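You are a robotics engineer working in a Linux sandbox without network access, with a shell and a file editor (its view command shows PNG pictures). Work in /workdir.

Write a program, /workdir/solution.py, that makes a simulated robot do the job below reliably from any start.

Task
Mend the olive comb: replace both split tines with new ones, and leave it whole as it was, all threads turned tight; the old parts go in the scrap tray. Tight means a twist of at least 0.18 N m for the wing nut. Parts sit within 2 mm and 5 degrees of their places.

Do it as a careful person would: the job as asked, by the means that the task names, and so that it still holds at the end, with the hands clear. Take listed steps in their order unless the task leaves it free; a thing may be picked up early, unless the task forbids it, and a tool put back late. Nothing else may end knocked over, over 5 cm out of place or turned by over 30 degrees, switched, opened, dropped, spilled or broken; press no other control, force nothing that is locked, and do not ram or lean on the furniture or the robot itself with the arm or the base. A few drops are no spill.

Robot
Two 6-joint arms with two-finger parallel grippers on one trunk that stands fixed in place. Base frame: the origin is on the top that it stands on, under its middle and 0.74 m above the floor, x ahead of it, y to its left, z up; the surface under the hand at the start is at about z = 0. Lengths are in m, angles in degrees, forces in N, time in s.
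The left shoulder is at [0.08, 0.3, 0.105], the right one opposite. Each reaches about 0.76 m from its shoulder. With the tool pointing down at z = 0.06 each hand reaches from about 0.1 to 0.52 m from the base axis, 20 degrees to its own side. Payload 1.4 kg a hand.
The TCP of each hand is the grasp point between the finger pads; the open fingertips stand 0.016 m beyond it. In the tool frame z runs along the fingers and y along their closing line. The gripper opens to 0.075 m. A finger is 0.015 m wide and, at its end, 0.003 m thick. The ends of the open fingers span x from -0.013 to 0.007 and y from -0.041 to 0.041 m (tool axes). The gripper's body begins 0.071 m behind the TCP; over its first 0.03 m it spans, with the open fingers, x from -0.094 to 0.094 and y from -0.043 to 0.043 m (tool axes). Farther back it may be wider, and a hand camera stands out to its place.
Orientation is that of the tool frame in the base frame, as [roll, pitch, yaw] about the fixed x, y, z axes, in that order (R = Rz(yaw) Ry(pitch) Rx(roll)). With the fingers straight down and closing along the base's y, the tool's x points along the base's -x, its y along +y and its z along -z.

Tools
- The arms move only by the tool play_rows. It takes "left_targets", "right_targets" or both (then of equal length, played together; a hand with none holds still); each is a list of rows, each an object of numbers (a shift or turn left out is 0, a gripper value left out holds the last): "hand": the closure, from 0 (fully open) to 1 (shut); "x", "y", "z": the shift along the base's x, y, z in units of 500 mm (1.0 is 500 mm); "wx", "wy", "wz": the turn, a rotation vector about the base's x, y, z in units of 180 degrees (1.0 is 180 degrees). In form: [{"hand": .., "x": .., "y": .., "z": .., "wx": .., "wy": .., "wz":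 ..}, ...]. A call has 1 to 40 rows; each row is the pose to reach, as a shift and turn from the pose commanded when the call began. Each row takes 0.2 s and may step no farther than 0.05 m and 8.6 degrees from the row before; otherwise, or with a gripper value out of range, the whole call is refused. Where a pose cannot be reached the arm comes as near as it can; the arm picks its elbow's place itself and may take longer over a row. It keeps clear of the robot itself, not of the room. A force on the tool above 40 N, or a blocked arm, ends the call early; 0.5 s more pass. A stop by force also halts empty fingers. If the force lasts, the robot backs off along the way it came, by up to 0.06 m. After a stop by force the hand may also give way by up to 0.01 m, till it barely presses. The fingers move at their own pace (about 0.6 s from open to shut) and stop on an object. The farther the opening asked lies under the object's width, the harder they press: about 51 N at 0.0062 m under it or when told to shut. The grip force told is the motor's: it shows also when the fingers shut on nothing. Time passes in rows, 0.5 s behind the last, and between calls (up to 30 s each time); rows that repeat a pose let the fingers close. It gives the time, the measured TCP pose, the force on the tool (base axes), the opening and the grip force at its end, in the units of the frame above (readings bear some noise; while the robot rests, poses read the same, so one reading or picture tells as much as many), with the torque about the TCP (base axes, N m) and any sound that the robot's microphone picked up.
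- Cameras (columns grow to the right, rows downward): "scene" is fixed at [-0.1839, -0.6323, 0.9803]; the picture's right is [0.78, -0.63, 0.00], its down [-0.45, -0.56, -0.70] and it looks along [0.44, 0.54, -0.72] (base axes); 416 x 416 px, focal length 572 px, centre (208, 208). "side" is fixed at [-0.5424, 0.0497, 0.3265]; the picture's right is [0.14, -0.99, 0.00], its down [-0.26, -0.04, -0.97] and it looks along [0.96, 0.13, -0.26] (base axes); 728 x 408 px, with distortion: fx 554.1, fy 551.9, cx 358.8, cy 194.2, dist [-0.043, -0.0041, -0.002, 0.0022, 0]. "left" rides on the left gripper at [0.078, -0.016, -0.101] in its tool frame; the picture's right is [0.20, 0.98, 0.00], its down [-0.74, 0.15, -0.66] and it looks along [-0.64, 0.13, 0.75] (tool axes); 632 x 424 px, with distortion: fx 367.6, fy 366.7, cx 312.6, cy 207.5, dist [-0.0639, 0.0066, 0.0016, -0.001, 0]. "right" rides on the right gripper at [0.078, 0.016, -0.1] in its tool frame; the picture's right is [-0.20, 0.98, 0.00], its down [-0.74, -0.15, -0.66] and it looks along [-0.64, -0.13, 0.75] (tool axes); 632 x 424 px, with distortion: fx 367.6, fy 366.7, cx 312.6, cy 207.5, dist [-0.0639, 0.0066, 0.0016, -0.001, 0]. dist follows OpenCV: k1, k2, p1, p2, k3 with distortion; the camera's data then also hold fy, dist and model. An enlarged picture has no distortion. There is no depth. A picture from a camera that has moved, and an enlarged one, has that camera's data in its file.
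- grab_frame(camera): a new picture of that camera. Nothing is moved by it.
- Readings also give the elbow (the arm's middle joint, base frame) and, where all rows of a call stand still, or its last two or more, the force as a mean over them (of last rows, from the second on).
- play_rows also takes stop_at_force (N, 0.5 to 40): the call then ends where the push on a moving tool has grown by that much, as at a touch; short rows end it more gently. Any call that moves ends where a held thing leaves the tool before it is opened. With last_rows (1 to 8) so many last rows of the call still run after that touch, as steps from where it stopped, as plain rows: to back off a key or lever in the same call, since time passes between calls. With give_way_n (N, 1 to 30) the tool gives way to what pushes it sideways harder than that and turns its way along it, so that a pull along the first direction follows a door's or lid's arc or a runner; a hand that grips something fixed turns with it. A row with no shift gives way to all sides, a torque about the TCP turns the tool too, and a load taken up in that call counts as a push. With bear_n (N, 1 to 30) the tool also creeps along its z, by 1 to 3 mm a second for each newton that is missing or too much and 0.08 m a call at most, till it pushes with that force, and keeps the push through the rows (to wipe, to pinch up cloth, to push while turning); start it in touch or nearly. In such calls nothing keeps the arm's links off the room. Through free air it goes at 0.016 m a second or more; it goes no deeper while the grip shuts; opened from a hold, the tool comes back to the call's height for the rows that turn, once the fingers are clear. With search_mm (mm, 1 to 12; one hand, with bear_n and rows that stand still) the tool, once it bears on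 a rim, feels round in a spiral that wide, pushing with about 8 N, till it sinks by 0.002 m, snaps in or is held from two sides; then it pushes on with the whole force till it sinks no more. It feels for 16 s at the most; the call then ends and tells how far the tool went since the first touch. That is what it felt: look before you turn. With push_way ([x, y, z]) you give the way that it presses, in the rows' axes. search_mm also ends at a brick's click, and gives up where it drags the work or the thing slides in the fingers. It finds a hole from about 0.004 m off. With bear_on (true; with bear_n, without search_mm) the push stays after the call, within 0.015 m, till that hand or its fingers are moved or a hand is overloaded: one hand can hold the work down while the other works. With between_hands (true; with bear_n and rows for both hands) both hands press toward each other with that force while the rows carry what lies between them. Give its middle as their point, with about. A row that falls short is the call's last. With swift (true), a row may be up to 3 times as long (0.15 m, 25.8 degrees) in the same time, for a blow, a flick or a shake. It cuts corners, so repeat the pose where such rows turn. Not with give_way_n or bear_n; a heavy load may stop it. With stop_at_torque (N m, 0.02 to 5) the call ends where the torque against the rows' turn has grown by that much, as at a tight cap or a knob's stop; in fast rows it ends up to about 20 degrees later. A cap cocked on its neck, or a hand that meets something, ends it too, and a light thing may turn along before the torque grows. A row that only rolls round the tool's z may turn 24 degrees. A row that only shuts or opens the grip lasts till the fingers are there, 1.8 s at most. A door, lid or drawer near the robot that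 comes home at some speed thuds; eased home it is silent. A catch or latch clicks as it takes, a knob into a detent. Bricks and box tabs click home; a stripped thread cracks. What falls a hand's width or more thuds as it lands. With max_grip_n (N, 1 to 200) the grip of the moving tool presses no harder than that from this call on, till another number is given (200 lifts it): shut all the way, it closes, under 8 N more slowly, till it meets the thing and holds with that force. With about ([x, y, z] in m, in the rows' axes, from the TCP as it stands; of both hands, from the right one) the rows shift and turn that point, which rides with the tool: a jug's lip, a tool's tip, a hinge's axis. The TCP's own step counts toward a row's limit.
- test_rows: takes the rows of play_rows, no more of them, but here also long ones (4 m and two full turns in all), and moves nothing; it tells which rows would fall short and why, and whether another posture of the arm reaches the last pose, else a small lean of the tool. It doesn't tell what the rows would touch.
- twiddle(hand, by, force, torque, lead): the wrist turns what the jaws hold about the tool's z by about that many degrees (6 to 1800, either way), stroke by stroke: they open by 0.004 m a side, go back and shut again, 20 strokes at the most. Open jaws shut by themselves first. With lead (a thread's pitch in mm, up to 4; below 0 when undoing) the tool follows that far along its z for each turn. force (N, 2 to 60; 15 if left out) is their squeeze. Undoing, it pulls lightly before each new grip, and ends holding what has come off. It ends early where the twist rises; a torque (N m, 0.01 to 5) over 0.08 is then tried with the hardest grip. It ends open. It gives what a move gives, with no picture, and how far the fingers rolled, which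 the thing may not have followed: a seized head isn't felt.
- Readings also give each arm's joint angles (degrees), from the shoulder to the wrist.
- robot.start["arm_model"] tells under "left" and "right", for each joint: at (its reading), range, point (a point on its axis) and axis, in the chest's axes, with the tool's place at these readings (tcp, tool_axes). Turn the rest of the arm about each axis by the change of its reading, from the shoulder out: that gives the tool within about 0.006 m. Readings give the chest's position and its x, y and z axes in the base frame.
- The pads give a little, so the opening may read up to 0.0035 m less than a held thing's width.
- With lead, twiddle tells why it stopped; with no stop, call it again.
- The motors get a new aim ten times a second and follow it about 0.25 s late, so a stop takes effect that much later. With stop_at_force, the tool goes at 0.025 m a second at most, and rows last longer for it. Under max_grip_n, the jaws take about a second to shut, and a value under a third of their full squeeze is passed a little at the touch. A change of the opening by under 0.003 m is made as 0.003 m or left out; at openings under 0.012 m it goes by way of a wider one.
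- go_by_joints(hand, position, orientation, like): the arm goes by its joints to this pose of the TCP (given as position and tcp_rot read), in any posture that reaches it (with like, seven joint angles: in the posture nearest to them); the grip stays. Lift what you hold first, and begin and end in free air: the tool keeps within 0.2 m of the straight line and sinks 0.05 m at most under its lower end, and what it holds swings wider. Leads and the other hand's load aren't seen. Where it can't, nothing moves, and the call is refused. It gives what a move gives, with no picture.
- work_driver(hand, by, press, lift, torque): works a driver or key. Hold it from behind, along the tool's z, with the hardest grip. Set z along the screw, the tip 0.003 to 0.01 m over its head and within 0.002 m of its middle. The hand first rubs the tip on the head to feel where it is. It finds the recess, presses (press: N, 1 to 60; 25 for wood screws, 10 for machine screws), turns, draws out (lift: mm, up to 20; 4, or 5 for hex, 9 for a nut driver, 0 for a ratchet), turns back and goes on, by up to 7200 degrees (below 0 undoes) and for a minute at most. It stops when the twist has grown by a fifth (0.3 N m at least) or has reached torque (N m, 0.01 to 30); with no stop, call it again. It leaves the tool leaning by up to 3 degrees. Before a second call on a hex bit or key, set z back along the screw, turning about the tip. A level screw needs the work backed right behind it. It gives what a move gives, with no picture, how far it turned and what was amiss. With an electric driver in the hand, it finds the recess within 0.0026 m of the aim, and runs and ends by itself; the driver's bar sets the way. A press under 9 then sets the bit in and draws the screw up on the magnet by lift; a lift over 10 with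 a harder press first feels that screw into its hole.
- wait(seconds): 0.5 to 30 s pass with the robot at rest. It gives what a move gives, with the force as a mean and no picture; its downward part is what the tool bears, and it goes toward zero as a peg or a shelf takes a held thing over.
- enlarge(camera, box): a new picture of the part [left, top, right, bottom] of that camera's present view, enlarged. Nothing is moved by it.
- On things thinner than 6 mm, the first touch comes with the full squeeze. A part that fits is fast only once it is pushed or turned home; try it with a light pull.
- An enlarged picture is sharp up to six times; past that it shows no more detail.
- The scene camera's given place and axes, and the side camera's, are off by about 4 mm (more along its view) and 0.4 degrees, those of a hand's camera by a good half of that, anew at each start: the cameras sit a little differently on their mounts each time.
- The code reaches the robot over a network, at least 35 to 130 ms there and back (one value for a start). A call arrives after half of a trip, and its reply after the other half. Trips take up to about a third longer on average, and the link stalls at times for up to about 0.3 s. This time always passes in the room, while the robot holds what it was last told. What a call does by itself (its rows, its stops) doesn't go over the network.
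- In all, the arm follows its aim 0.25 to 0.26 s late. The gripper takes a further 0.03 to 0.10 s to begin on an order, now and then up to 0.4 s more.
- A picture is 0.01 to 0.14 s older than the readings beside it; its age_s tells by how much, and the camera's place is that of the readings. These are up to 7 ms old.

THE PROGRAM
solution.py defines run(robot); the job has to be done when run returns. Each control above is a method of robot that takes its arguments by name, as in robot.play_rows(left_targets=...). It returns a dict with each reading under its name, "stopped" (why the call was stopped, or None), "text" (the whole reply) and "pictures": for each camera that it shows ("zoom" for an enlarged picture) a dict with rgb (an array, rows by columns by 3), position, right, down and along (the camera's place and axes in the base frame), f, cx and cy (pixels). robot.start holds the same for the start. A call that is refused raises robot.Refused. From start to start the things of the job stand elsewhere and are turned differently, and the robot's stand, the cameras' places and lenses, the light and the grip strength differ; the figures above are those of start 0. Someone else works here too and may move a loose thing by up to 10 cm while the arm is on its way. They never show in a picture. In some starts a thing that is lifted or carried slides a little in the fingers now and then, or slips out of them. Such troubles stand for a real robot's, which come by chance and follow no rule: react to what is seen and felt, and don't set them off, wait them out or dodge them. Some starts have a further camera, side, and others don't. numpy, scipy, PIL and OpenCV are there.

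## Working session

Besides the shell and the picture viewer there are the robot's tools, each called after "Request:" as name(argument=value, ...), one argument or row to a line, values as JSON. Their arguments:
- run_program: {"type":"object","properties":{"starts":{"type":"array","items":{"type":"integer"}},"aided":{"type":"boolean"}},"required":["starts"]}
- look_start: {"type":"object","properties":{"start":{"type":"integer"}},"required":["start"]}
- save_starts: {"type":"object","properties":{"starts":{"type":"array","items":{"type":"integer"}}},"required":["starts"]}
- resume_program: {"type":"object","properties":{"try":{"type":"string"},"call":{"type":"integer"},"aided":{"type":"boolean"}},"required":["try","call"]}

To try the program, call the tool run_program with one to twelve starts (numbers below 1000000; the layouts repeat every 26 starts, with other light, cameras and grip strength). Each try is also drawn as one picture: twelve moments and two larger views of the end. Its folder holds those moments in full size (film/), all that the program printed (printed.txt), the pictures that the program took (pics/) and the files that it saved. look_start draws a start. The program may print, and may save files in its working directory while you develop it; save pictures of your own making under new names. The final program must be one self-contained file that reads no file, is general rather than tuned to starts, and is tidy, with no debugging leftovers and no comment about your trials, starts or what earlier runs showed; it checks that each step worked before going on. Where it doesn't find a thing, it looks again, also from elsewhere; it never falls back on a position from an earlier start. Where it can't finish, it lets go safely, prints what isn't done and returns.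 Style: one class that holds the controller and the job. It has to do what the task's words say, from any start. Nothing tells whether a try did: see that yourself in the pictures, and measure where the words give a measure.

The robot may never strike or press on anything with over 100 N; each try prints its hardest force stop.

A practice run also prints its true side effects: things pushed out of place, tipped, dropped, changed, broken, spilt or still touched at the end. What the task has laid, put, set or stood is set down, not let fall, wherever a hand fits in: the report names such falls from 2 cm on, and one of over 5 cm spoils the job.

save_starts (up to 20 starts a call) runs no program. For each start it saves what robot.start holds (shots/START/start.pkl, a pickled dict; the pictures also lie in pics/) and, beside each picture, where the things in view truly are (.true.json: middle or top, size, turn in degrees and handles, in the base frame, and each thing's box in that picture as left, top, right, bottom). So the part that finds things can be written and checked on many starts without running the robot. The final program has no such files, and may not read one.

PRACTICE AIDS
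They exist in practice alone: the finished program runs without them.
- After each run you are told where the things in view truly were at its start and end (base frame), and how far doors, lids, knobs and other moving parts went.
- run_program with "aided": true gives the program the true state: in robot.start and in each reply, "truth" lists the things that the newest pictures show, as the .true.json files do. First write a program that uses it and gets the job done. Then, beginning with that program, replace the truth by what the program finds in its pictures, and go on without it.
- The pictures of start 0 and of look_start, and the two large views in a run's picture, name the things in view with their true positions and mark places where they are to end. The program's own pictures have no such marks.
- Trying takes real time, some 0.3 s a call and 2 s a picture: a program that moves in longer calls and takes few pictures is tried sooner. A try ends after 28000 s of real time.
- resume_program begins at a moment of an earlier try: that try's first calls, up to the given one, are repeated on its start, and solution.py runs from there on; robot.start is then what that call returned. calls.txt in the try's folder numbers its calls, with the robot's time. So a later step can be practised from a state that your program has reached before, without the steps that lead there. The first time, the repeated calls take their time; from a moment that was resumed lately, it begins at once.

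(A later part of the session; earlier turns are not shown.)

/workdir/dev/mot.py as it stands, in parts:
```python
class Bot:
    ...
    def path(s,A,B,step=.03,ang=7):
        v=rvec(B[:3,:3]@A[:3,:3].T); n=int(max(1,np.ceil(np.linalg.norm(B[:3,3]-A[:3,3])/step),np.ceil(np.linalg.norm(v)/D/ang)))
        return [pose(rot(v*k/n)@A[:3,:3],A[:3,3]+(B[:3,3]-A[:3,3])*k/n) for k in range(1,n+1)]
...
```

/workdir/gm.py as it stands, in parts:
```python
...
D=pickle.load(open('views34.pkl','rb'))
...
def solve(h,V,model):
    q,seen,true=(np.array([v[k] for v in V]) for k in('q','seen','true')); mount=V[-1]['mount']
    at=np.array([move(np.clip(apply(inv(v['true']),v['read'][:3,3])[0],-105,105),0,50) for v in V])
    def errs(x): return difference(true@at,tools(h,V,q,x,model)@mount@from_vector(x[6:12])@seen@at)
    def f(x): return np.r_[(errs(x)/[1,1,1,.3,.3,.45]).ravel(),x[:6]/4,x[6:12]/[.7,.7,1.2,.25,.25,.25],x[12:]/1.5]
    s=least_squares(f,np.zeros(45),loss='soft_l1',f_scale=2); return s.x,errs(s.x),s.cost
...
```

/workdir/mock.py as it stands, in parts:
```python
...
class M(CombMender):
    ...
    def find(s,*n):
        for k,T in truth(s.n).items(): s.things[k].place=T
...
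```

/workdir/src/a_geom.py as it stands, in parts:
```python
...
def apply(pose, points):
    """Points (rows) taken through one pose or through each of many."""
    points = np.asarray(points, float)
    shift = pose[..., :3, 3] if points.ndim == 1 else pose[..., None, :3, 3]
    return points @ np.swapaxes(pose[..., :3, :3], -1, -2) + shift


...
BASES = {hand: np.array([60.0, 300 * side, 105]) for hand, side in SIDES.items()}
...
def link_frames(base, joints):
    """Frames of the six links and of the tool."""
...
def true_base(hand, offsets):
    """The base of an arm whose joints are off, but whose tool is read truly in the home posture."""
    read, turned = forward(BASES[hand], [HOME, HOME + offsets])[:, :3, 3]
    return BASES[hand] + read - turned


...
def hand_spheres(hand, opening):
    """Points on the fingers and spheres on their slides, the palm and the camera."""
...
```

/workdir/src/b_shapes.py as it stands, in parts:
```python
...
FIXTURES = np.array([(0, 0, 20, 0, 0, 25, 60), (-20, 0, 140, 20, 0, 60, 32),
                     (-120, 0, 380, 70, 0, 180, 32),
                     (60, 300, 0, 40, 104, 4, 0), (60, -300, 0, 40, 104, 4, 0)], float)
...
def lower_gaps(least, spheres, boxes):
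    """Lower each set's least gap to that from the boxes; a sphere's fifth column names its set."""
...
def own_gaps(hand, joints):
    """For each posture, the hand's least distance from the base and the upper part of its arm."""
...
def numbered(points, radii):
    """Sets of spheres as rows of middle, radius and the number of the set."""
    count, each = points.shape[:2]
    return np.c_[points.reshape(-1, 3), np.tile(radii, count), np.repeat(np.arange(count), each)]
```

```bash
cd /workdir && cat > /tmp/g5.py <<'EOF'
import sys; sys.path.insert(0,'/workdir')
from gm import *
for key in (('034_start71','right'),('034_start96','left'),('034_start80','right')):
    run,h=key; V=D[key]; x,e,c=solve(h,V,'-'); print(key,'pin',(true_base(h,x[:6])-BASES[h]).round(1))
    for v,r in zip(V,e):
        if v['q'][1]>-12 and abs(v['q'][4])<45: continue
        q=(v['q']+x[:6])[None]; F=link_frames(true_base(h,x[:6]),q); hs=hand_spheres(h,40); P=apply(F[-1],hs[:,:3]); l=np.full(1,99.); lower_gaps(l,numbered(P,hs[:,3]),FIXTURES)
        Fr=link_frames(BASES[h],v['q'])
        print('%3d'%v['n'],v['q'].round(0),r[:3].round(1),'own %.0f pole %.0f'%(own_gaps(h,q)[0],l[0]),'elbow',Fr[2][:3,3].round(),'wrist',Fr[4][:3,3].round(),'cam',(v['read']@v['given'])[:3,3].round())
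EOF
python3 /tmp/g5.py; python3 - <<'EOF'
import pickle
for n,k,a,r in pickle.load(open('/workdir/runs/034_start71/calls.pkl','rb')):
    if n in (27,28,46,47,60,61) and k=='play_rows': print(n,r['right_position'],r['right_joint angles'],r['right_ft_force'],r['text'][r['text'].find('chest axes'):][60:400])
EOF
```

```text
('034_start71', 'right') pin [21.4  2.9  0.5]
 16 [-14. -20. 155.  63.  74.  86.] [ 6.9 -3.6 -3. ] own 30 pole 99 elbow [  -8. -282.  353.] wrist [ 179. -331.  152.] cam [ 240. -248.  246.]
 19 [ 15.  16. 109.  76.  66.  56.] [-1.9 -2.9 -3.8] own 30 pole 99 elbow [ 149. -276.  359.] wrist [ 351. -220.  201.] cam [ 299. -127.  289.]
 22 [126. -12. 137.  70. -61. -59.] [0.4 1.8 0. ] own 30 pole 46 elbow [  81. -329.  363.] wrist [ -46. -154.  199.] cam [  73. -142.  270.]
 25 [ 119.  -26.  154.   34.  -72. -107.] [12.6 -0.5 -1.6] own 30 pole 51 elbow [ 108. -385.  341.] wrist [ -17. -164.  170.] cam [  75. -125.  267.]
 40 [132. -28. 151.  64. -63. -75.] [6.7 1.6 0.3] own 26 pole 82 elbow [ 130. -379.  338.] wrist [ -23. -206.  184.] cam [  83. -162.  260.]
 46 [ 111.  -39.  145.   50.  -52. -100.] [ 6.  -0.4 -0.3] own 30 pole 77 elbow [ 112. -436.  311.] wrist [  11. -171.  235.] cam [ 136. -144.  290.]
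 77 [115. -25. 126.  67. -47. -98.] [-1.9  1.4  1.6] own 30 pole 50 elbow [  98. -383.  345.] wrist [ -13. -139.  284.] cam [109. -92. 329.]
 88 [120. -35. 151.  46. -64. -95.] [ 9.6  0.3 -0.5] own 30 pole 66 elbow [ 126. -412.  322.] wrist [  -9. -182.  194.] cam [ 102. -150.  272.]
380 [ 72. -13. 119.  34. -21.  31.] [-2.4 -0.2 -0.5] own 30 pole 69 elbow [  47. -339.  362.] wrist [140. -53. 296.] cam [ 89. -53. 167.]
384 [ 71. -14. 127.  26. -20.  31.] [-1.3 -0.7 -0.8] own 30 pole 69 elbow [  47. -340.  362.] wrist [141. -59. 263.] cam [ 89. -59. 134.]
460 [ 106.  -31.  125.   74.  -37. -108.] [0.1 1.  0.8] own 30 pole 88 elbow [  93. -412.  331.] wrist [  18. -158.  304.] cam [ 143. -103.  330.]
471 [ 101.  -31.  132.   60.  -38. -108.] [-1.1  0.9  0.8] own 30 pole 76 elbow [  81. -412.  332.] wrist [  30. -141.  273.] cam [ 161. -104.  303.]
482 [124.  -9. 136.  70. -56. -69.] [-2.7  1.7 -0.2] own 30 pole 47 elbow [  72. -318.  366.] wrist [ -44. -144.  195.] cam [  73. -114.  264.]
510 [129. -28. 161.  35. -74. -95.] [14.  -0.2 -0.1] own 30 pole 57 elbow [ 126. -380.  338.] wrist [ -23. -198.  141.] cam [  68. -159.  238.]
522 [ 110.  -33.  137.   64.  -47. -107.] [4.  0.9 0.7] own 30 pole 89 elbow [ 102. -418.  325.] wrist [  12. -166.  253.] cam [ 130. -111.  300.]
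533 [ 118.  -26.  120.   73.  -44. -108.] [-2.1  0.2  0.7] own 30 pole 51 elbow [ 106. -385.  342.] wrist [ -20. -151.  316.] cam [ 91. -78. 358.]
562 [123. -18. 133.  67. -63. -75.] [ 4.7  0.9 -0.3] own 30 pole 42 elbow [  94. -352.  356.] wrist [ -41. -146.  235.] cam [  75. -124.  307.]
573 [ 104.  -29.  136.   53.  -50. -106.] [ 2.3  0.1 -0.1] own 30 pole 70 elbow [  86. -405.  336.] wrist [  19. -136.  253.] cam [ 143. -105.  307.]
('034_start96', 'left') pin [24.4 -1.3 -4.2]
 15 [ 76. -21. 139.  76. -54. -68.] [ 22.3 -22.6  -0.1] own 30 pole 99 elbow [ 42. 228. 352.] wrist [ 97. 448. 218.] cam [212. 403. 284.]
 21 [-70.   3. 133.  83.  47.  48.] [-0.3 -0.9 -0.8] own 30 pole 99 elbow [ 72. 268. 369.] wrist [130. 112. 176.] cam [204. 207. 248.]
 24 [-86.  12. 131.  82.  48.  51.] [-0.3 -1.9 -0.7] own 30 pole 79 elbow [ 65. 225. 363.] wrist [ 76.  85. 150.] cam [178. 141. 229.]
 26 [-67. -21. 137.  75.  44.  79.] [ 6.2 -2.1 -0.2] own 30 pole 99 elbow [ 31. 367. 352.] wrist [122. 154. 225.] cam [229. 236. 267.]
 47 [ 48. -13. 112.  77. -20. 104.] [ 1.1 -0.3  0.3] own 30 pole 99 elbow [ 35. 272. 363.] wrist [206. 461. 306.] cam [149. 539. 204.]
 49 [ 49. -12. 122.  68. -19. 105.] [0.4 0.1 0. ] own 30 pole 99 elbow [ 36. 272. 363.] wrist [204. 464. 264.] cam [146. 541. 163.]
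 59 [ 45. -16. 116.  63.  -7.  24.] [0.9 0.6 0.4] own 30 pole 99 elbow [ 24. 264. 359.] wrist [218. 457. 305.] cam [133. 410. 204.]
 61 [ 44. -16. 125.  53.  -6.  22.] [ 1.1 -0.5  0.6] own 30 pole 99 elbow [ 22. 263. 359.] wrist [218. 455. 268.] cam [135. 408. 165.]
 65 [ 42. -14. 122.  65. -13.  92.] [ 1.2 -1.3 -0.2] own 30 pole 99 elbow [ 27. 270. 361.] wrist [219. 445. 268.] cam [146. 521. 175.]
113 [ 49. -13. 125.  61.  10. -81.] [1.2 0.7 0.9] own 30 pole 99 elbow [ 33. 269. 362.] wrist [204. 465. 255.] cam [294. 400. 169.]
205 [ 39. -14. 121.  68. -53.  94.] [ 0.3  0.7 -0. ] own 30 pole 99 elbow [ 25. 272. 361.] wrist [227. 433. 272.] cam [216. 452. 133.]
222 [  4. -49. 142.  40.  34. -32.] [1.1 0.8 0.7] own 30 pole 99 elbow [-118.  287.  279.] wrist [183. 309. 276.] cam [192. 280. 138.]
253 [  0. -21. 121.  55.  22. -47.] [ 1.2 -0.5 -0.4] own 30 pole 99 elbow [-16. 300. 351.] wrist [268. 301. 303.] cam [245. 232. 182.]
281 [ 23. -34. 128.  50.   6. -10.] [ 1.4 -0.3  0.5] own 30 pole 99 elbow [-55. 250. 325.] wrist [213. 366. 307.] cam [174. 315. 181.]
330 [-54. -14. 132.  71.  46.  85.] [-0.1 -1.   0.5] own 30 pole 99 elbow [ 33. 337. 361.] wrist [171. 147. 227.] cam [265. 241. 273.]
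346 [ 26. -13. 113.  75.   2. -99.] [ 1.  -1.3  0.6] own 30 pole 99 elbow [ 24. 283. 362.] wrist [257. 395. 304.] cam [346. 309. 239.]
368 [ 45. -12. 121.  65.  16. -92.] [0.1 0.5 1.4] own 30 pole 99 elbow [ 35. 275. 363.] wrist [217. 458. 267.] cam [308. 409. 172.]
544 [ 50. -14. 115.  69.  10. -67.] [0.9 0.5 0.8] own 30 pole 99 elbow [ 31. 265. 361.] wrist [201. 470. 302.] cam [274. 389. 213.]
559 [ 49. -14. 129.  47.   2. -15.] [-2.4 -0.6 -1.1] own 30 pole 99 elbow [ 30. 266. 361.] wrist [209. 468. 240.] cam [183. 371. 142.]
566 [ 48. -14. 129.  47.  -2.   4.] [-2.2 -0.5 -1.4] own 28 pole 99 elbow [ 30. 267. 361.] wrist [211. 467. 241.] cam [153. 388. 141.]
582 [ 47. -14. 129.  49.  -8.  34.] [-2.  -0.7 -3. ] own 30 pole 99 elbow [ 30. 268. 361.] wrist [213. 463. 239.] cam [120. 430. 139.]
('034_start80', 'right') pin [-17.6   0.8   6.6]
122 [10.  8. 99. 50. 55. 88.] [ 0.9  0.6 -0.9] own 30 pole 99 elbow [ 115. -291.  367.] wrist [ 392. -243.  287.] cam [ 358. -124.  350.]
125 [  70.   18.  111.   41.  -56. -105.] [-1.1  0.9  1.2] own 30 pole 99 elbow [  95. -204.  356.] wrist [176.  22. 174.] cam [292. -16. 242.]
128 [ 66.  31.  75.  81. -50. -96.] [ 1.1 -1.4  0.5] own 30 pole 99 elbow [ 122. -159.  332.] wrist [219.  64. 250.] cam [338.  14. 302.]
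131 [ 76.  16. 103.  67. -62. -91.] [-0.8  1.3  0.4] own 30 pole 99 elbow [  82. -211.  359.] wrist [138.  18. 219.] cam [248. -15. 298.]
133 [  72.   27.   81.   71.  -51. -108.] [ 1.  -0.2  0.8] own 30 pole 99 elbow [ 104. -166.  340.] wrist [182.  73. 244.] cam [309.  54. 297.]
28 [0.1244, -0.0941, 0.1302] [125.4, -24.1, 0.0, 159.7, 39.8, 162.3, -86.1] [1.8, -0.2, 0.1] 0]]
stops so far: 1
stopped in row 7 (right hand): the arm was blocked (arm near the robot's body); the commanded pose is now the measured one
47 [0.1498, -0.1138, 0.1405] [119.5, -46.6, 0.0, 162.6, 41.0, 155.8, -94.4] [0.0, -1.5, -1.4] 0]]
stops so far: 2
stopped in row 4 (right hand): the arm was blocked (arm near the robot's body); the commanded pose is now the measured one
61 [0.1077, -0.1199, 0.1336] [135.6, -10.6, 0.0, 148.3, 72.5, 152.7, -44.5] [0.1, 0.3, 0.9] 0]]
stops so far: 2
```

```bash
cd /workdir && wc -l src/*.py && cat src/e_sight.py
```

```text
   261 src/a_geom.py
   203 src/b_shapes.py
   292 src/c_vision.py
   351 src/d_robot.py
   288 src/e_sight.py
   666 src/f_job.py
  2061 total

    # ---- seeing

    def look(self, camera, middle=None, radius=0):
        """A view from a camera, enlarged on the ball of this radius round middle if one is given."""
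        lens = self.lenses[camera]
        size = np.array(lens["rgb"].shape[1::-1])
        centre = half = size / 2
        if middle is not None:
            pose = self.pose(camera) @ self.arms[camera].mount if camera in SIDES else camera_pose(lens)
            seen = apply(inv(pose), middle)
            scale = lens["f"] / max(seen[2], 30)
            half = half * np.clip(radius * scale / half[1], 1 / 6, 1)
            centre = np.clip(seen[:2] * scale + [lens["cx"], lens["cy"]], half, size - half)
        box = np.rint(np.r_[centre - half, centre + half]).astype(int).tolist()
        picture = self.robot.enlarge(camera=camera, box=box)["pictures"]["zoom"]
        view = make_view(picture, camera_pose(picture), self.whites.get(camera))
        view.camera, view.cover, self.whites[camera] = camera, [], view.white
        if camera in SIDES:
            arm = self.arms[camera]
            view.pose = self.pose(camera) @ arm.mount
            view.cover = [(hand_cover(self.opening(camera)), inv(arm.mount))]
        hide(view, np.vstack([POLE] + [self.arm_spheres(hand) for hand in SIDES if hand != camera]))
        self.keep(view)  # DEV
        return view

    def look_at(self, camera, name, pose=None):
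        points = np.vstack([self.corners(part) for part in self.family(name)])
        if pose is not None:
            points = apply(pose @ inv(self.pose(name)), points)
        middle = (points.min(0) + points.max(0)) / 2
        return self.look(camera, middle, 1.1 * norm(points - middle, axis=1).max() + 12)

    def match(self, view, name, prior, cov, coarse=False):
        """Fit a thing with all that it carries to a view; the pose found is in the base frame."""
        to_camera, family, origin = inv(view.pose), self.family(name), inv(self.pose(name))
        model = [(self.shape(part).solids, origin @ self.pose(part)) for part in family]
        around = self.known() + self.children(view.camera)
        others = [(self.shape(other).solids, to_camera @ self.pose(other)) for other in around
                  if other not in family and other != "tray"]
        sight, prior = (view, model, others + view.cover), to_camera @ prior
        start = search(sight, prior, cov, self.rng) if coarse else None
        found = fit([sight], prior, cov, start, (20, 10, 5, 3))
        self.note("match", view.camera, name, "q %.2f n %d" % (found.quality, found.count), to_vector(inv(prior) @ found.pose).round(1), coarse)  # DEV
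        found.seen, found.pose = found.pose, view.pose @ found.pose
        found.good = found.quality > 0.48 and found.count >= 25
        return found

    def match_standing(self, view, name, prior, shift, turn, coarse=False):
        """Fit a thing that rests on the table, within about shift and turn of the prior."""
        cov = spread((shift, shift, 0.5), (0.3, 0.3, turn), inv(self.things[name].rest))
        if view.camera in SIDES:
            errors = (1.5, 0.6) if self.arms[view.camera].calibrated else (6, 2.5)
            cov = cov + spread(*errors, inv(prior) @ self.pose(view.camera))
        return self.match(view, name, prior, cov, coarse)

    def spot(self, view, name):
        """Search a whole view for a thing that rests on the table."""
        thing, matches = self.things[name], []
        before, thing.place = thing.place, thing.rest
        points = np.vstack([moved(self.pose(part), self.shape(part).probes)
                            for part in self.family(name)])
        thing.place = None

        def allowed(places):
            x, y, yaw = places.T
            good = (x > -80) & (np.hypot(x, y) < 1000)
            if name == "leaflet":
                return good & (y * np.cos(yaw * RAD) > (x + 100) * np.sin(yaw * RAD))
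            return good & (self.gaps(np.c_[x, y, 0 * x + 10][:, None], np.zeros(1)) > 0)

        least = points[:, 4].clip(0).sum() * {"leaflet": 0.35, "tray": 0.5}.get(name, 0.2)
        for merit, place in locate(view, points, allowed, self.rng, 3):
            self.note("spot", view.camera, name, "%.2f" % (merit / points[:, 4].clip(0).sum()), place.round())  # DEV
            if merit > least:
                least = max(least, 0.75 * merit)
                thing.place = planar(*place) @ thing.rest
                close = view if view.camera in SIDES else self.look_at(view.camera, name)
                matches.append(self.match_standing(close, name, thing.place, 6, 4))
        thing.place = before
        enough = 0 if thing.kind in ("nut", "tine", "split") else 80
        return [found for found in matches if found.good and found.count > enough]

    def find(self, *names):
        """Find things anywhere on the table, swinging the arms aside and about as need be."""
        missing = list(names)
        for swing in (None, 50, 15, -25, 80, -55):
            for hand in SIDES if swing is not None else ():
                self.park(hand, swing)
            for camera in sorted(self.lenses, key=lambda camera: camera in SIDES):
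                view = self.look(camera)
                for name in list(missing):
                    matches = self.spot(view, name)
                    if matches:
                        self.things[name].place = best_of(matches).pose
                        self.things[name].place = self.level(name)
                        missing.remove(name)
                if not missing:
                    return
        raise RuntimeError(f"cannot find the {' or the '.join(missing)}")

    def see(self, hand, name):
        """Correct a resting thing's place by the hand's camera; gives the view if it is in it."""
        prior = self.level(name)
        view = self.look_at(hand, name)
        found = self.match_standing(view, name, prior, 4, 3)
        if found.count < 50:
            return None
        if found.quality < 0.64:
            found = best_of([found, self.match_standing(view, name, prior, 15, 12, True)])
        if found.quality < 0.58:
            found = best_of([found] + self.spot(self.look(hand), name))
        if not found.good:
            self.lose(name)
        self.things[name].place = found.pose
        return view

    def lose(self, name):
        self.lost[name] = self.pose(name)
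        raise RuntimeError(f"the {name} is not where it was")

    def see_held(self, hand):
        """Measure how the part in the hand sits in the fingers; tells whether it could be made out."""
        name, = self.children(hand)
        view, pose = self.look_at(hand, name), self.pose(name)
        nip, is_nut = inv(self.things[name].place) @ NIP, self.things[name].kind == "nut"
        cov = spread((1.5, 0.5, 1.5), (1.5, 2, 6 if is_nut else 1), nip)
        found = self.match(view, name, pose, cov)
        if found.quality < 0.62:
            turns = (-24, -12, 12, 24) if is_nut else ()
            slipped = cov + spread((5, 0, 5), (0, 10, 0), nip)
            found = best_of([found, self.match(view, name, pose, slipped, True)]
                            + [self.match(view, name, pose @ spin("z", turn), cov) for turn in turns])
        if found.good:
            self.attach(name, hand, found.pose)
        return found.good

    def nut_on_stud(self, view, name):
        """Measure the direction of a nut's wings and its height; tells whether it is there."""
        pose, cov = self.pose(name), spread((0.3, 0.3, 1), (0.3, 0.3, 10))
        found = self.match(view, name, pose, cov)
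        if found.quality < 0.6:
            found = best_of([self.match(view, name, pose @ spin("z", yaw), cov)
                             for yaw in range(0, 180, 20)])
        if found.good:
            old, new = self.things[name].place, inv(self.pose("comb")) @ found.pose
            height = np.clip(0.7 * old[2, 3] + 0.3 * new[2, 3], NUT_SEAT - 1, STUD_TOP)
            self.things[name].place = move(old[0, 3], 0, height) @ spin("z", yaw_of(new))
            self.note("height %.2f seen %.2f" % (old[2, 3], new[2, 3]))  # DEV
        return found.good

    def sits(self, hand, name):
        """Whether a part is seen in its place on the comb or the block."""
        self.see(hand, self.root(name))
        pose = self.pose(name)
        found = self.match(self.look_at(hand, name), name, pose, spread((0.5, 0.5, 3), (1.5, 1.5, 0.5)))
        return found.good and is_near(pose, found.pose, 2.5, 5)

    def seek(self, hand, name):
        """Find a part that has gone astray: where it was to sit, near where it was last, or anywhere."""
        thing, (x, y) = self.things[name], self.lost[name][:2, 3]
        for parent, place in thing.seats.items():
            if parent not in (None, "tray") and norm((self.pose(parent) @ place)[:2, 3] - (x, y)) < 40:
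                thing.parent, thing.place = parent, place
                view = self.inspect(hand, parent)
                if thing.kind == "nut" and self.nut_on_stud(view, name) or self.sits(hand, name):
                    return
        thing.parent, thing.place, postures = None, None, []
        for size in (50, 90, 90, 140):
            area = np.c_[border(size, size)[::3] + (x, y), np.zeros(10)]
            self.travel(hand, self.viewpoint(hand, area, WIDEST, postures), WIDEST)
            postures.append(self.joints(hand))
            matches = self.spot(self.look(hand), name)
            if matches:
                thing.place = best_of(matches).pose
                break
        else:
            self.find(name)
        self.inspect(hand, name)

    def weigh_tines(self, view):
        """Add to each tine in the comb how orange its visible points look."""
        parts = [(self.shape(part).solids, inv(view.pose) @ self.pose(part))
                 for part in self.family("comb")] + view.cover
        orange = colour_maps(view, 1.5)[ORANGE]
        for name in self.children("comb"):
            if self.things[name].kind == "tine":
                seen = apply(inv(view.pose) @ self.pose(name), beads((0, 0, 35), (0, 0, 80), 0, 12)[:, :3])
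                pixels = project(view, seen)
                reach, _, _ = cast(parts, rays_of(view, pixels))
                shown = ((np.abs(reach - norm(seen, axis=1)) < 12) & (pixels > 0).all(1)
                         & (pixels < view.size - 1).all(1))
                self.orange.setdefault(name, []).extend(sample_at(orange, pixels[None])[0][shown])

    def viewpoint(self, hand, points, opening, avoid=()):
        """A free tool pose from which the hand's camera sees points, unlike the postures to avoid."""
        mount, lens = self.arms[hand].mount, self.lenses[hand]
        best = max(220, 0.7 * norm(np.ptp(points, axis=0)))
        heading, slope, away, roll, above, aside = self.rng.uniform(
            [0, 20, best - 30, -45, 0, -22], [360, 75, best + 320, 45, 22, 22], (25000, 6)).T
        poses = (move(*points.mean(0)) @ spin("z", heading) @ spin("x", -90 - slope) @ move(z=-away)
                 @ spin("z", roll) @ spin("x", -above) @ spin("y", aside) @ inv(mount))
        joints = self.posture(hand, poses)
        good = (self.room(hand, joints) > 2) & (poses[:, 2, 3] > 120)
        poses, joints = poses[good], joints[good]
        seen = apply(inv(poses @ mount), points).reshape(-1, 3)
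        cover = [(hand_cover(opening), inv(mount))]
        cover += [(self.shape(name).solids, inv(mount) @ self.things[name].place)
                  for name in self.children(hand)]
        covered = cast(cover, seen / norm(seen, axis=1)[:, None])[1] > 0
        outside = (np.abs(seen[:, :2]) * lens["f"] > seen[:, 2:] * [290, 185]).any(1)
        costs = (25 * (covered | outside).reshape(-1, len(points)).mean(1)
                 + joint_distance(joints, self.joints(hand)) / 100 + np.abs(away[good] - best) / 35)
        if len(avoid):
            unlike = norm((joints[:, None] - avoid) * [1, 1, 1, 1, 1.5, 0.6], axis=2).min(1)
            costs = costs - np.minimum(unlike, 70) / 8
        index, _ = self.choose(hand, poses, costs, 0, WIDEST, need=22)
        if index is None:
            raise RuntimeError(f"the {hand} camera cannot be brought to look")
        return poses[index]

    def landmarks(self, name):
        """A few points spread over a thing and what it carries."""
        points = np.vstack([self.corners(part) for part in self.family(name)])
        chosen = [points[0]]
        while len(chosen) < 12:
            chosen.append(points[norm(points[:, None] - chosen, axis=2).min(1).argmax()])
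        return np.array(chosen)

    def inspect(self, hand, name):
        """Go and look at a resting thing."""
        self.travel(hand, self.viewpoint(hand, self.landmarks(name), self.opening(hand)))
        return self.see(hand, name) or self.lose(name)

    def calibrate(self, hand):
        """Find how the camera sits on the hand, and the joints' offsets, from views of the comb."""
        arm, fingers, views = self.arms[hand], [], []
        given = inv(arm.given_mount), spread((2.3, 2.3, 4.5), 0.25, arm.given_mount)
        for opening in (75, 45, 20, 60, 30) * 3:
            postures = [view.joints for view in views]
            self.travel(hand, self.viewpoint(hand, self.landmarks("comb"), opening, postures), opening)
            if len(fingers) < 4:
                close = self.look(hand, apply(self.pose(hand), [-5, 0, 5]), 42)
                fingers.append((close, [(finger_solids(self.opening(hand)), EYE)], ()))
                seat = fit(fingers, *given, reaches=(40, 25, 15, 8, 5, 3))
                self.note("fingers q %.2f" % seat.quality, to_vector(seat.pose @ arm.given_mount).round(2))  # DEV
                arm.mount = inv(seat.pose)
            view = self.look(hand)
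            found = self.match_standing(view, "comb", self.level("comb"), 6, 3, True)
            if not views or found.quality < 0.62:
                found = best_of([found] + self.spot(view, "comb"))
            if not found.good:
                self.find("comb")
                continue
            found = self.match(view, "comb", found.pose, spread(10, 5))
            found.joints, self.things["comb"].place = self.joints(hand) - arm.offsets, found.pose
            self.weigh_tines(view)
            views.append(found)
            while not self.solve_offsets(hand, views, seat) and len(views) > 1:
                del views[0]
            if len(views) == 5:
                arm.calibrated = True
                return
        raise RuntimeError(f"cannot calibrate the {hand} arm")

    def solve_offsets(self, hand, views, seat):
        """Fit the offsets and the camera's seat to the views; tells whether they agree."""
        arm, anchor = self.arms[hand], flatten(self.pose("comb"))
        joints = np.array([view.joints for view in views])
        seen = np.array([view.seen for view in views])
        play = [spread(0.7, 0.25, inv(view.seen) @ seat.pose) for view in views]
        weights = inv(np.linalg.cholesky([view.cov + cov for view, cov in zip(views, play)]))
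        usual = np.array([0.5, 0.6, 0.7, 2.5, 1.5, 2.7, 1.5, 100, 100, 100])

        def unpack(x):
            base = true_base(hand, x[:6]) + [0, 0, x[6]]
            return x[:6], base, anchor @ planar(*x[7:10]), inv(seat.pose @ from_vector(x[10:]))

        def misses(x):
            offsets, base, comb, mount = unpack(x)
            errors = to_vector(inv(forward(base, joints + offsets) @ mount @ seen) @ comb)
            return np.r_[(weights @ errors[..., None]).ravel(), x[:10] / usual,
                         np.linalg.solve(np.linalg.cholesky(seat.cov), x[10:])]

        solved = least_squares(misses, np.zeros(16), loss="soft_l1", f_scale=2)
        self.note("offsets", len(views), solved.x[:7].round(2), "cost %.1f" % solved.cost, np.abs(solved.fun).max().round(1))  # DEV
        arm.offsets, arm.base, self.things["comb"].place, arm.mount = unpack(solved.x)
        return np.abs(solved.fun).max() < 7
```

```bash
cd /workdir && cat src/d_robot.py
```

```text
# --------------------------------------------------------------------------------- the robot

NUTS = ("first nut", "second nut")
SPARES = ("first spare", "second spare")
NUT_NIP, NUT_OPENING, NUT_LIFT = 9, 23, 27
HOLD_DOWN = 25  # N on a nut that is being tightened, so that the comb does not turn with it
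TIGHT = 0.37  # N m read at the wrist; about 0.1 of it is the joints' friction and the reading's noise
DIRECTIONS = np.arange(-180, 180, 6.0)
# For each kind of part: the turns that leave it looking the same, the ways to hold it, the
# opening to come with, and the width at which the fingers then shut on it.
HANDLING = {
    "tine": Record(turns=spin("z", np.arange(0, 360, 15.0)), opening=20, widths=(5, 13.5),
                   grips=[grip_pose(*grip) for grip in (
                       (66, 10), (66, 20), (66, 0), (64, 30), (66, -15), (58, 40), (43, 40),
                       (52, 50), (43, 50), (43, 60), (43, -52))]),
    "split": Record(turns=spin("z", np.arange(0, 360, 15.0)), opening=20, widths=(5, 13.5),
                    grips=[grip_pose(*grip) for grip in (
                        (60, 52), (43, 50), (62, 40), (64, 28), (66, 12), (43, 70), (43, 90))]),
    "nut": Record(turns=spin("z", np.array([0, 180])), opening=NUT_OPENING, widths=(13.5, 18),
                  grips=[grip_pose(NUT_NIP, tilt) for tilt in (0, 8, 15, 22, 30)]),
    "bar": Record(turns=spin("z", np.array([0, 180])), opening=48, widths=(30, 36),
                  grips=[grip_pose(7, tilt) for tilt in (0, 8, 15, -10, -20)]),
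}


class CombMender:
    """Keeps a model of the things on the table, and mends the comb with it.

    A thing's place is given in the frame of its parent: another thing, a hand, or None for the
    table. Its place is None while it has not been found. Steps raise RuntimeError when they fail.
    """

    def __init__(self, robot):
        self.robot, self.state = robot, robot.start
        self.lenses, self.whites = dict(robot.start["pictures"]), {}
        self.rng = np.random.default_rng(0)
        self.arms = {}
        for hand in SIDES:
            mount = inv(self.reading(hand)) @ camera_pose(self.lenses[hand])
            self.arms[hand] = Record(offsets=np.zeros(6), base=BASES[hand], given_mount=mount,
                                     mount=mount, aim=self.reading(hand), aim_known=False,
                                     lag=LAG, sag=np.zeros(6), lead=np.zeros(6), calibrated=False,
                                     parked=False)
        self.free_space = np.vstack([self.arm_spheres(hand) for hand in SIDES])
        parts = [("leaflet", "leaflet", None, None), ("comb", "body", None, None),
                 ("block", "block", None, None), ("tray", "tray", None, None),
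                 ("bar", "bar", "comb", move(z=BAR_SEAT))]
        parts += [(name, "nut", "comb", move(x, 0, NUT_SEAT)) for name, x in zip(NUTS, STUD_PLACES)]
        parts += [(name, "tine", "block", move(x, 0, SPARE_SEAT))
                  for name, x in zip(SPARES, SPARE_PLACES)]
        parts += [(f"tine {number}", "tine", "comb", move(x, 0, TINE_SEAT))
                  for number, x in enumerate(TINE_PLACES, 1)]
        self.things = {name: Record(kind=kind, parent=parent, place=place, seats={parent: place},
                                    rest=LYING if kind == "tine" else EYE)
                       for name, kind, parent, place in parts}
        self.orange, self.split, self.lost = {}, {}, {}
        self.home, self.leaflet_doubt = None, 20

    # ---- the model

    def reading(self, hand):
        pose = move(*np.array(self.state[hand + "_position"]) * 1000)
        pose[:3, :3] = Rotation.from_euler("xyz", self.state[hand + "_tcp_rot"], True).as_matrix()
        return pose

    def joints(self, hand):
        return inverse(BASES[hand], self.reading(hand)) + self.arms[hand].offsets

    def posture(self, hand, poses):
        return inverse(self.arms[hand].base, poses)

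    def tool(self, hand, joints):
        return forward(self.arms[hand].base, joints)

    def room(self, hand, joints):
        return joint_room(joints - self.arms[hand].offsets)

    def reach(self, hand, poses):
        return self.room(hand, self.posture(hand, poses))

    def opening(self, hand):
        return self.state[hand + "_gripper_width"] * 1000

    def pose(self, name):
        """Where a thing or a hand's tool is."""
        if name is None:
            return EYE
        if name in SIDES:
            return self.tool(name, self.joints(name))
        return self.pose(self.things[name].parent) @ self.things[name].place

    def level(self, name):
        """A standing thing's pose without the small lean and height that the arm's errors lend it."""
        root = self.things[self.root(name)]
        return flatten(root.place @ inv(root.rest)) @ root.rest @ inv(root.place) @ self.pose(name)

    def attach(self, name, parent, pose):
        self.things[name].parent, self.things[name].place = parent, inv(self.pose(parent)) @ pose

    def children(self, name):
        return [child for child, thing in self.things.items() if thing.parent == name]

    def family(self, name):
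        return [name] + [part for child in self.children(name) for part in self.family(child)]

    def root(self, name):
        parent = None if name in SIDES else self.things[name].parent
        return name if parent is None else self.root(parent)

    def shape(self, name):
        return SHAPES[self.things[name].kind]

    def known(self):
        """The things that stand somewhere known and are not in a hand."""
        return [name for name in self.things if self.root(name) not in SIDES
                and self.things[self.root(name)].place is not None]

    def corners(self, name):
        points = np.vstack([solid.starts for solid in self.shape(name).solids])
        return apply(self.pose(name), points)

    def spheres(self, hand, joints, opening, loaded=True):
        """Middles and radii of spheres on the arm, with the hand and its load last."""
        last = [hand_spheres(hand, round(opening))]
        for name in self.children(hand) if loaded else ():
            last.append(moved(self.things[name].place, self.shape(name).spheres))
        groups = LINK_SPHERES + [np.vstack(last)]
        points = [apply(frame, group[:, :3])
                  for frame, group in zip(link_frames(self.arms[hand].base, joints), groups)]
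        return np.concatenate(points, -2), np.concatenate([group[:, 3] for group in groups])

    def arm_spheres(self, hand):
        return np.column_stack(self.spheres(hand, self.joints(hand), self.opening(hand), False))

    # ---- planning

    def walls(self):
        """Directions and distances of the nearest walls there may be behind and beside the leaflet."""
        angles = np.array([72, 90, 108, -15, 15, 165, 195])
        ways = spin("z", yaw_of(self.pose("leaflet")) + angles)[:, :3, 0].T
        margins = np.where(np.abs(angles - 90) < 45, 20, 150)
        limits = [(self.free_space[:, :3] @ ways + self.free_space[:, 3:]).max(0) + margins]
        for name in set(self.children(None)) & set(self.known()):
            limits.append((self.corners(name) @ ways).max(0) + (25 if name == "leaflet" else 110))
        return ways, np.max(limits, 0)

    def gaps(self, points, radii, skip=()):
        """For each set of spheres, its least distance from the things, the pole and the walls."""
        known, spheres = self.known(), numbered(points, radii)
        least = np.full(len(points), float(FAR))
        lower_gaps(least, spheres, FIXTURES)
        for root in set(self.children(None)) & set(known):
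            origin, local = inv(self.pose(root)), moved(inv(self.pose(root)), spheres)
            local[:, 3] += self.leaflet_doubt if root == "leaflet" else 0
            if self.children(root):
                local = local[near_boxes(local, np.vstack([self.shape(root).boxes, LOAD_SPACE]))]
            for name in set(self.family(root)) - set(skip):
                lower_gaps(least, moved(inv(origin @ self.pose(name)), local), self.shape(name).boxes)
        if "leaflet" in known:
            ways, limits = self.walls()
            large = radii > 8
            room = limits - points[:, large] @ ways - radii[large, None]
            least = np.minimum(least, room.min((1, 2), initial=FAR))
        return least

    def clearance(self, hand, joints, opening, skip=(), loaded=True):
        """For each posture, the arm's least distance from anything."""
        points, radii = self.spheres(hand, joints, opening, loaded)
        base, wrist = len(LINK_SPHERES[0]), sum(map(len, LINK_SPHERES[:4]))
        least = self.gaps(points[:, base:], radii[base:], skip)
        unknown = {"comb", "block"} - set(self.known())
        heights = points[:, wrist:, 2] - radii[wrist:] - (110 if unknown else -2)
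        least = np.min([least, heights.min(1), own_gaps(hand, joints)], 0)
        for other in SIDES:
            if other != hand and self.arms[other].parked:
                boxes = np.insert(self.arm_spheres(other), [3, 3, 3], 0, 1)
                lower_gaps(least, numbered(points[:, radii > 2], radii[radii > 2] + 20),
                           boxes[boxes[:, 6] > 8])
        return least

    def choose(self, hand, poses, costs, lift, opening, shut=None, skip=(), need=1.5, margin=0):
        """Index and cost of the best tool pose that the hand can reach from lift above it."""
        heights = np.linspace(0, lift, int(lift / 30) + 2) if lift else np.zeros(1)
        joints = self.posture(hand, move(z=heights)[:, None] @ poses)
        room = self.room(hand, joints).min(0)
        costs = np.where(room > 1.5 + margin, costs + 20 / (np.abs(room) + 3), np.inf)
        order, best = np.argsort(costs)[:np.isfinite(costs).sum()], (None, np.inf)
        for rank, chunk in enumerate(np.split(order[:1500], [12, 24, 48, 96, 200, 400, 700, 1100])):
            if not len(chunk) or costs[chunk[0]] + 1 + rank ** 2 / 3 > best[1]:
                break
            gaps = self.clearance(hand, joints[:, chunk].reshape(-1, 6), opening, skip, False)
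            gaps = gaps.reshape(len(heights), -1).min(0)
            totals = np.where(gaps > need, costs[chunk] + 12 / (np.abs(gaps) + 1), np.inf)
            if shut and totals.min() < best[1]:
                totals[self.clearance(hand, joints[0, chunk], shut, skip, False) < need - 1] = np.inf
            if totals.min() < best[1]:
                best = chunk[totals.argmin()], totals.min()
        return best

    def route(self, hand, goal, opening):
        """Postures to pass through on a free way to goal."""
        start = self.joints(hand)
        nodes = ends = np.array([start, goal])
        at_ends = self.clearance(hand, ends, opening)

        def free(joints):
            away = joint_distance(joints[:, None], ends)
            need = np.minimum((at_ends - 1.5 + away * wide / 175).min(1), wide)
            return self.clearance(hand, joints, opening) > need

        @lru_cache(None)
        def linked(i, j):
            return free(joint_line(nodes[i], nodes[j], 10)).all()

        for count, wide in ((0, 18), (150, 18), (300, 12), (500, 8)):
            linked.cache_clear()
            if count:
                between = start + self.rng.uniform(-0.3, 1.3, (count, 1)).clip(0, 1) * (goal - start)
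                size = self.rng.uniform(0.1, 1, (count, 1))
                shifts = size * self.rng.normal([0, 0, 70], [70, 70, 50], (count, 3))
                tries = self.posture(hand, move(*shifts.T) @ self.tool(hand, between))
                tries += size ** 2 * self.rng.normal(0, [8, 5, 5, 12, 8, 25], (count, 6))
                tries = tries.clip(LOWEST + 6, HIGHEST - 6)
                tries = tries[self.room(hand, tries) > 2]
                nodes = np.vstack([nodes, tries[free(tries)]])
            path = shortest_path(joint_distance(nodes[:, None], nodes) ** 1.6 + 200, linked)
            if path:
                return nodes[path]
        raise RuntimeError(f"no free way for the {hand} arm")

    # ---- moving

    def send(self, hand, aims, openings=None):
        """Command the tool, a row for each pose as the motors would read it."""
        arm = self.arms[hand]
        self.restore_aim(hand)
        openings = np.broadcast_to(np.nan if openings is None else openings, len(aims))
        for first in range(0, len(aims), 40):
            chunk = aims[first:first + 40]
            steps = difference(arm.aim, chunk) / [500, 500, 500, 180, 180, 180]
            rows = [dict(zip(("x", "y", "z", "wx", "wy", "wz"), step.tolist())) for step in steps]
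            for row, opening in zip(rows, openings[first:]):
                if np.isfinite(opening):
                    row["hand"] = float(1 - opening / WIDEST)
            strides = difference(np.concatenate([[arm.aim], chunk[:-1]]), chunk)
            swift = bool(norm(strides[:, :3], axis=1).max() > 48
                         or norm(strides[:, 3:], axis=1).max() > 8.4)
            self.state = self.robot.play_rows(**{hand + "_targets": rows}, swift=swift)
            arm.aim, arm.parked = chunk[-1], False
            if self.state["stopped"] or "out of reach" in self.state["text"]:
                arm.aim, arm.aim_known = self.reading(hand), False
                if self.state["stopped"] or len(aims) > 1:
                    raise RuntimeError(f"the {hand} arm fell short: {self.state['stopped']}")

    def command(self, hand, joints, openings=None):
        motors = (joints - self.arms[hand].offsets).clip(LOWEST, HIGHEST)
        self.send(hand, forward(BASES[hand], motors), openings)

    def play(self, hand, way, openings=None, press=0.0, trim=0.0):
        """Move through postures, leading each joint by its lag and by what it takes to press."""
        arm, leads = self.arms[hand], []
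        for change in np.diff(way, axis=0, prepend=[self.joints(hand)]):
            arm.lead = np.clip(arm.lead + 2 * change, -arm.lag, arm.lag)
            leads.append(arm.lead + arm.sag)
        self.command(hand, way + leads + np.reshape(press, (-1, 1)) * strain(way) + trim, openings)

    def follow(self, hand, poses, openings=None, press=0.0, trim=0.0):
        self.play(hand, self.posture(hand, np.asarray(poses)), openings, press, trim)

    def restore_aim(self, hand):
        """Make the robot's commanded pose known again, by commanding the one it stands in."""
        arm = self.arms[hand]
        if not arm.aim_known:
            arm.aim, arm.aim_known = self.reading(hand), True
            self.state = self.robot.go_by_joints(
                hand=hand, position=list(self.state[hand + "_position"]),
                orientation=list(self.state[hand + "_tcp_rot"]),
                like=list(self.state[hand + "_joint angles"]))

    def back_off(self, hand):
        """Draw the hand away from anything that it may be touching."""
        steps = np.stack(grid([0, -1, 1], [0, -1, 1], [0, 1]), -1)
        shifts = move(*(12 * steps.T / norm(steps, axis=1).clip(1)))
        way = [self.joints(hand)]
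        while len(way) < 8:
            tries = self.posture(hand, shifts @ self.tool(hand, way[-1]))
            gaps = self.clearance(hand, tries, self.opening(hand))
            if gaps[0] > -3:
                break
            way.append(tries[(gaps + 10 * self.room(hand, tries).clip(max=0)).argmax()])
        if len(way) > 1:
            self.note("back off", len(way), gaps.max())  # DEV
            self.play(hand, np.array(way[1:]))

    def travel(self, hand, pose, opening=None):
        """Go to a pose by a free way, and learn the joints' friction from how they arrive."""
        self.back_off(hand)
        nodes = self.route(hand, self.posture(hand, pose), max(opening or 0, self.opening(hand)))
        way = [joint_line(a, b, 55) for a, b in zip(nodes, nodes[1:])]
        self.play(hand, np.vstack(way), opening)
        arm, miss = self.arms[hand], np.clip(nodes[-1] - self.joints(hand), -0.6, 0.6)
        arm.sag = np.clip(arm.sag + 0.1 * miss, -0.5, 0.5)
        arm.lag = np.clip(arm.lag + 0.1 * miss * arm.lead / arm.lag, 0.1, 0.8)

    def slide(self, hand, pose, step=20, trim=0.0):
        self.follow(hand, line(self.pose(hand), pose, step), trim=trim)

    def grip(self, hand, opening):
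        self.send(hand, self.arms[hand].aim[None], opening)

    def nudge(self, hand, pose):
        """Shift the command by what the joints lack to reach pose."""
        aim, goal = inverse(BASES[hand], self.arms[hand].aim), self.posture(hand, pose)
        lead = aim - inverse(BASES[hand], self.reading(hand))
        self.command(hand, goal + lead.clip(-1.5, 1.5)[None])

    def settle(self, hand, pose, tolerance):
        for _ in range(4):
            if is_near(self.pose(hand), pose, tolerance, 1):
                break
            self.nudge(hand, pose)

    def rise(self, hand):
        """Draw the hand straight up, clear of the things on the table, as far as it reaches."""
        poses = move(z=np.arange(0, max(135 - self.pose(hand)[2, 3], 9), 8)) @ self.pose(hand)
        reached = np.cumprod(self.reach(hand, poses[1:]) > -0.5).sum()
        if reached:
            self.slide(hand, poses[reached], 12)

    def park(self, hand, swing=None):
        """Fold the arm up, away from the work or else turned outward by about swing."""
        swings, reaches = grid(np.arange(-60, 91, 10), [215, 250, 285, 320])
        poses = (move(*BASES[hand][:2]) @ spin("z", swings * SIDES[hand]) @ move(reaches)
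                 @ spin("z", 180) @ grip_pose(165, 15))
        costs = np.abs(swings - (30 if swing is None else swing)) / 20 + reaches / 50
        for name in {"comb", "block", "tray"} & set(self.known()) if swing is None else ():
            costs += 25 * np.exp(-norm(poses[:, :2, 3] - self.pose(name)[:2, 3], axis=1) / 150)
        index, _ = self.choose(hand, poses, costs, 0, WIDEST, need=5)
        if index is not None and not is_near(self.pose(hand), poses[index], 20, 10):
            self.travel(hand, poses[index])
        self.arms[hand].parked = True

    def take_up(self, hand):
        """Get the other arm out of the way and this one ready for fine work."""
        for other in SIDES:
            if other != hand and not self.arms[other].parked:
                self.park(other)
        if not self.arms[hand].calibrated:
            self.calibrate(hand)
```

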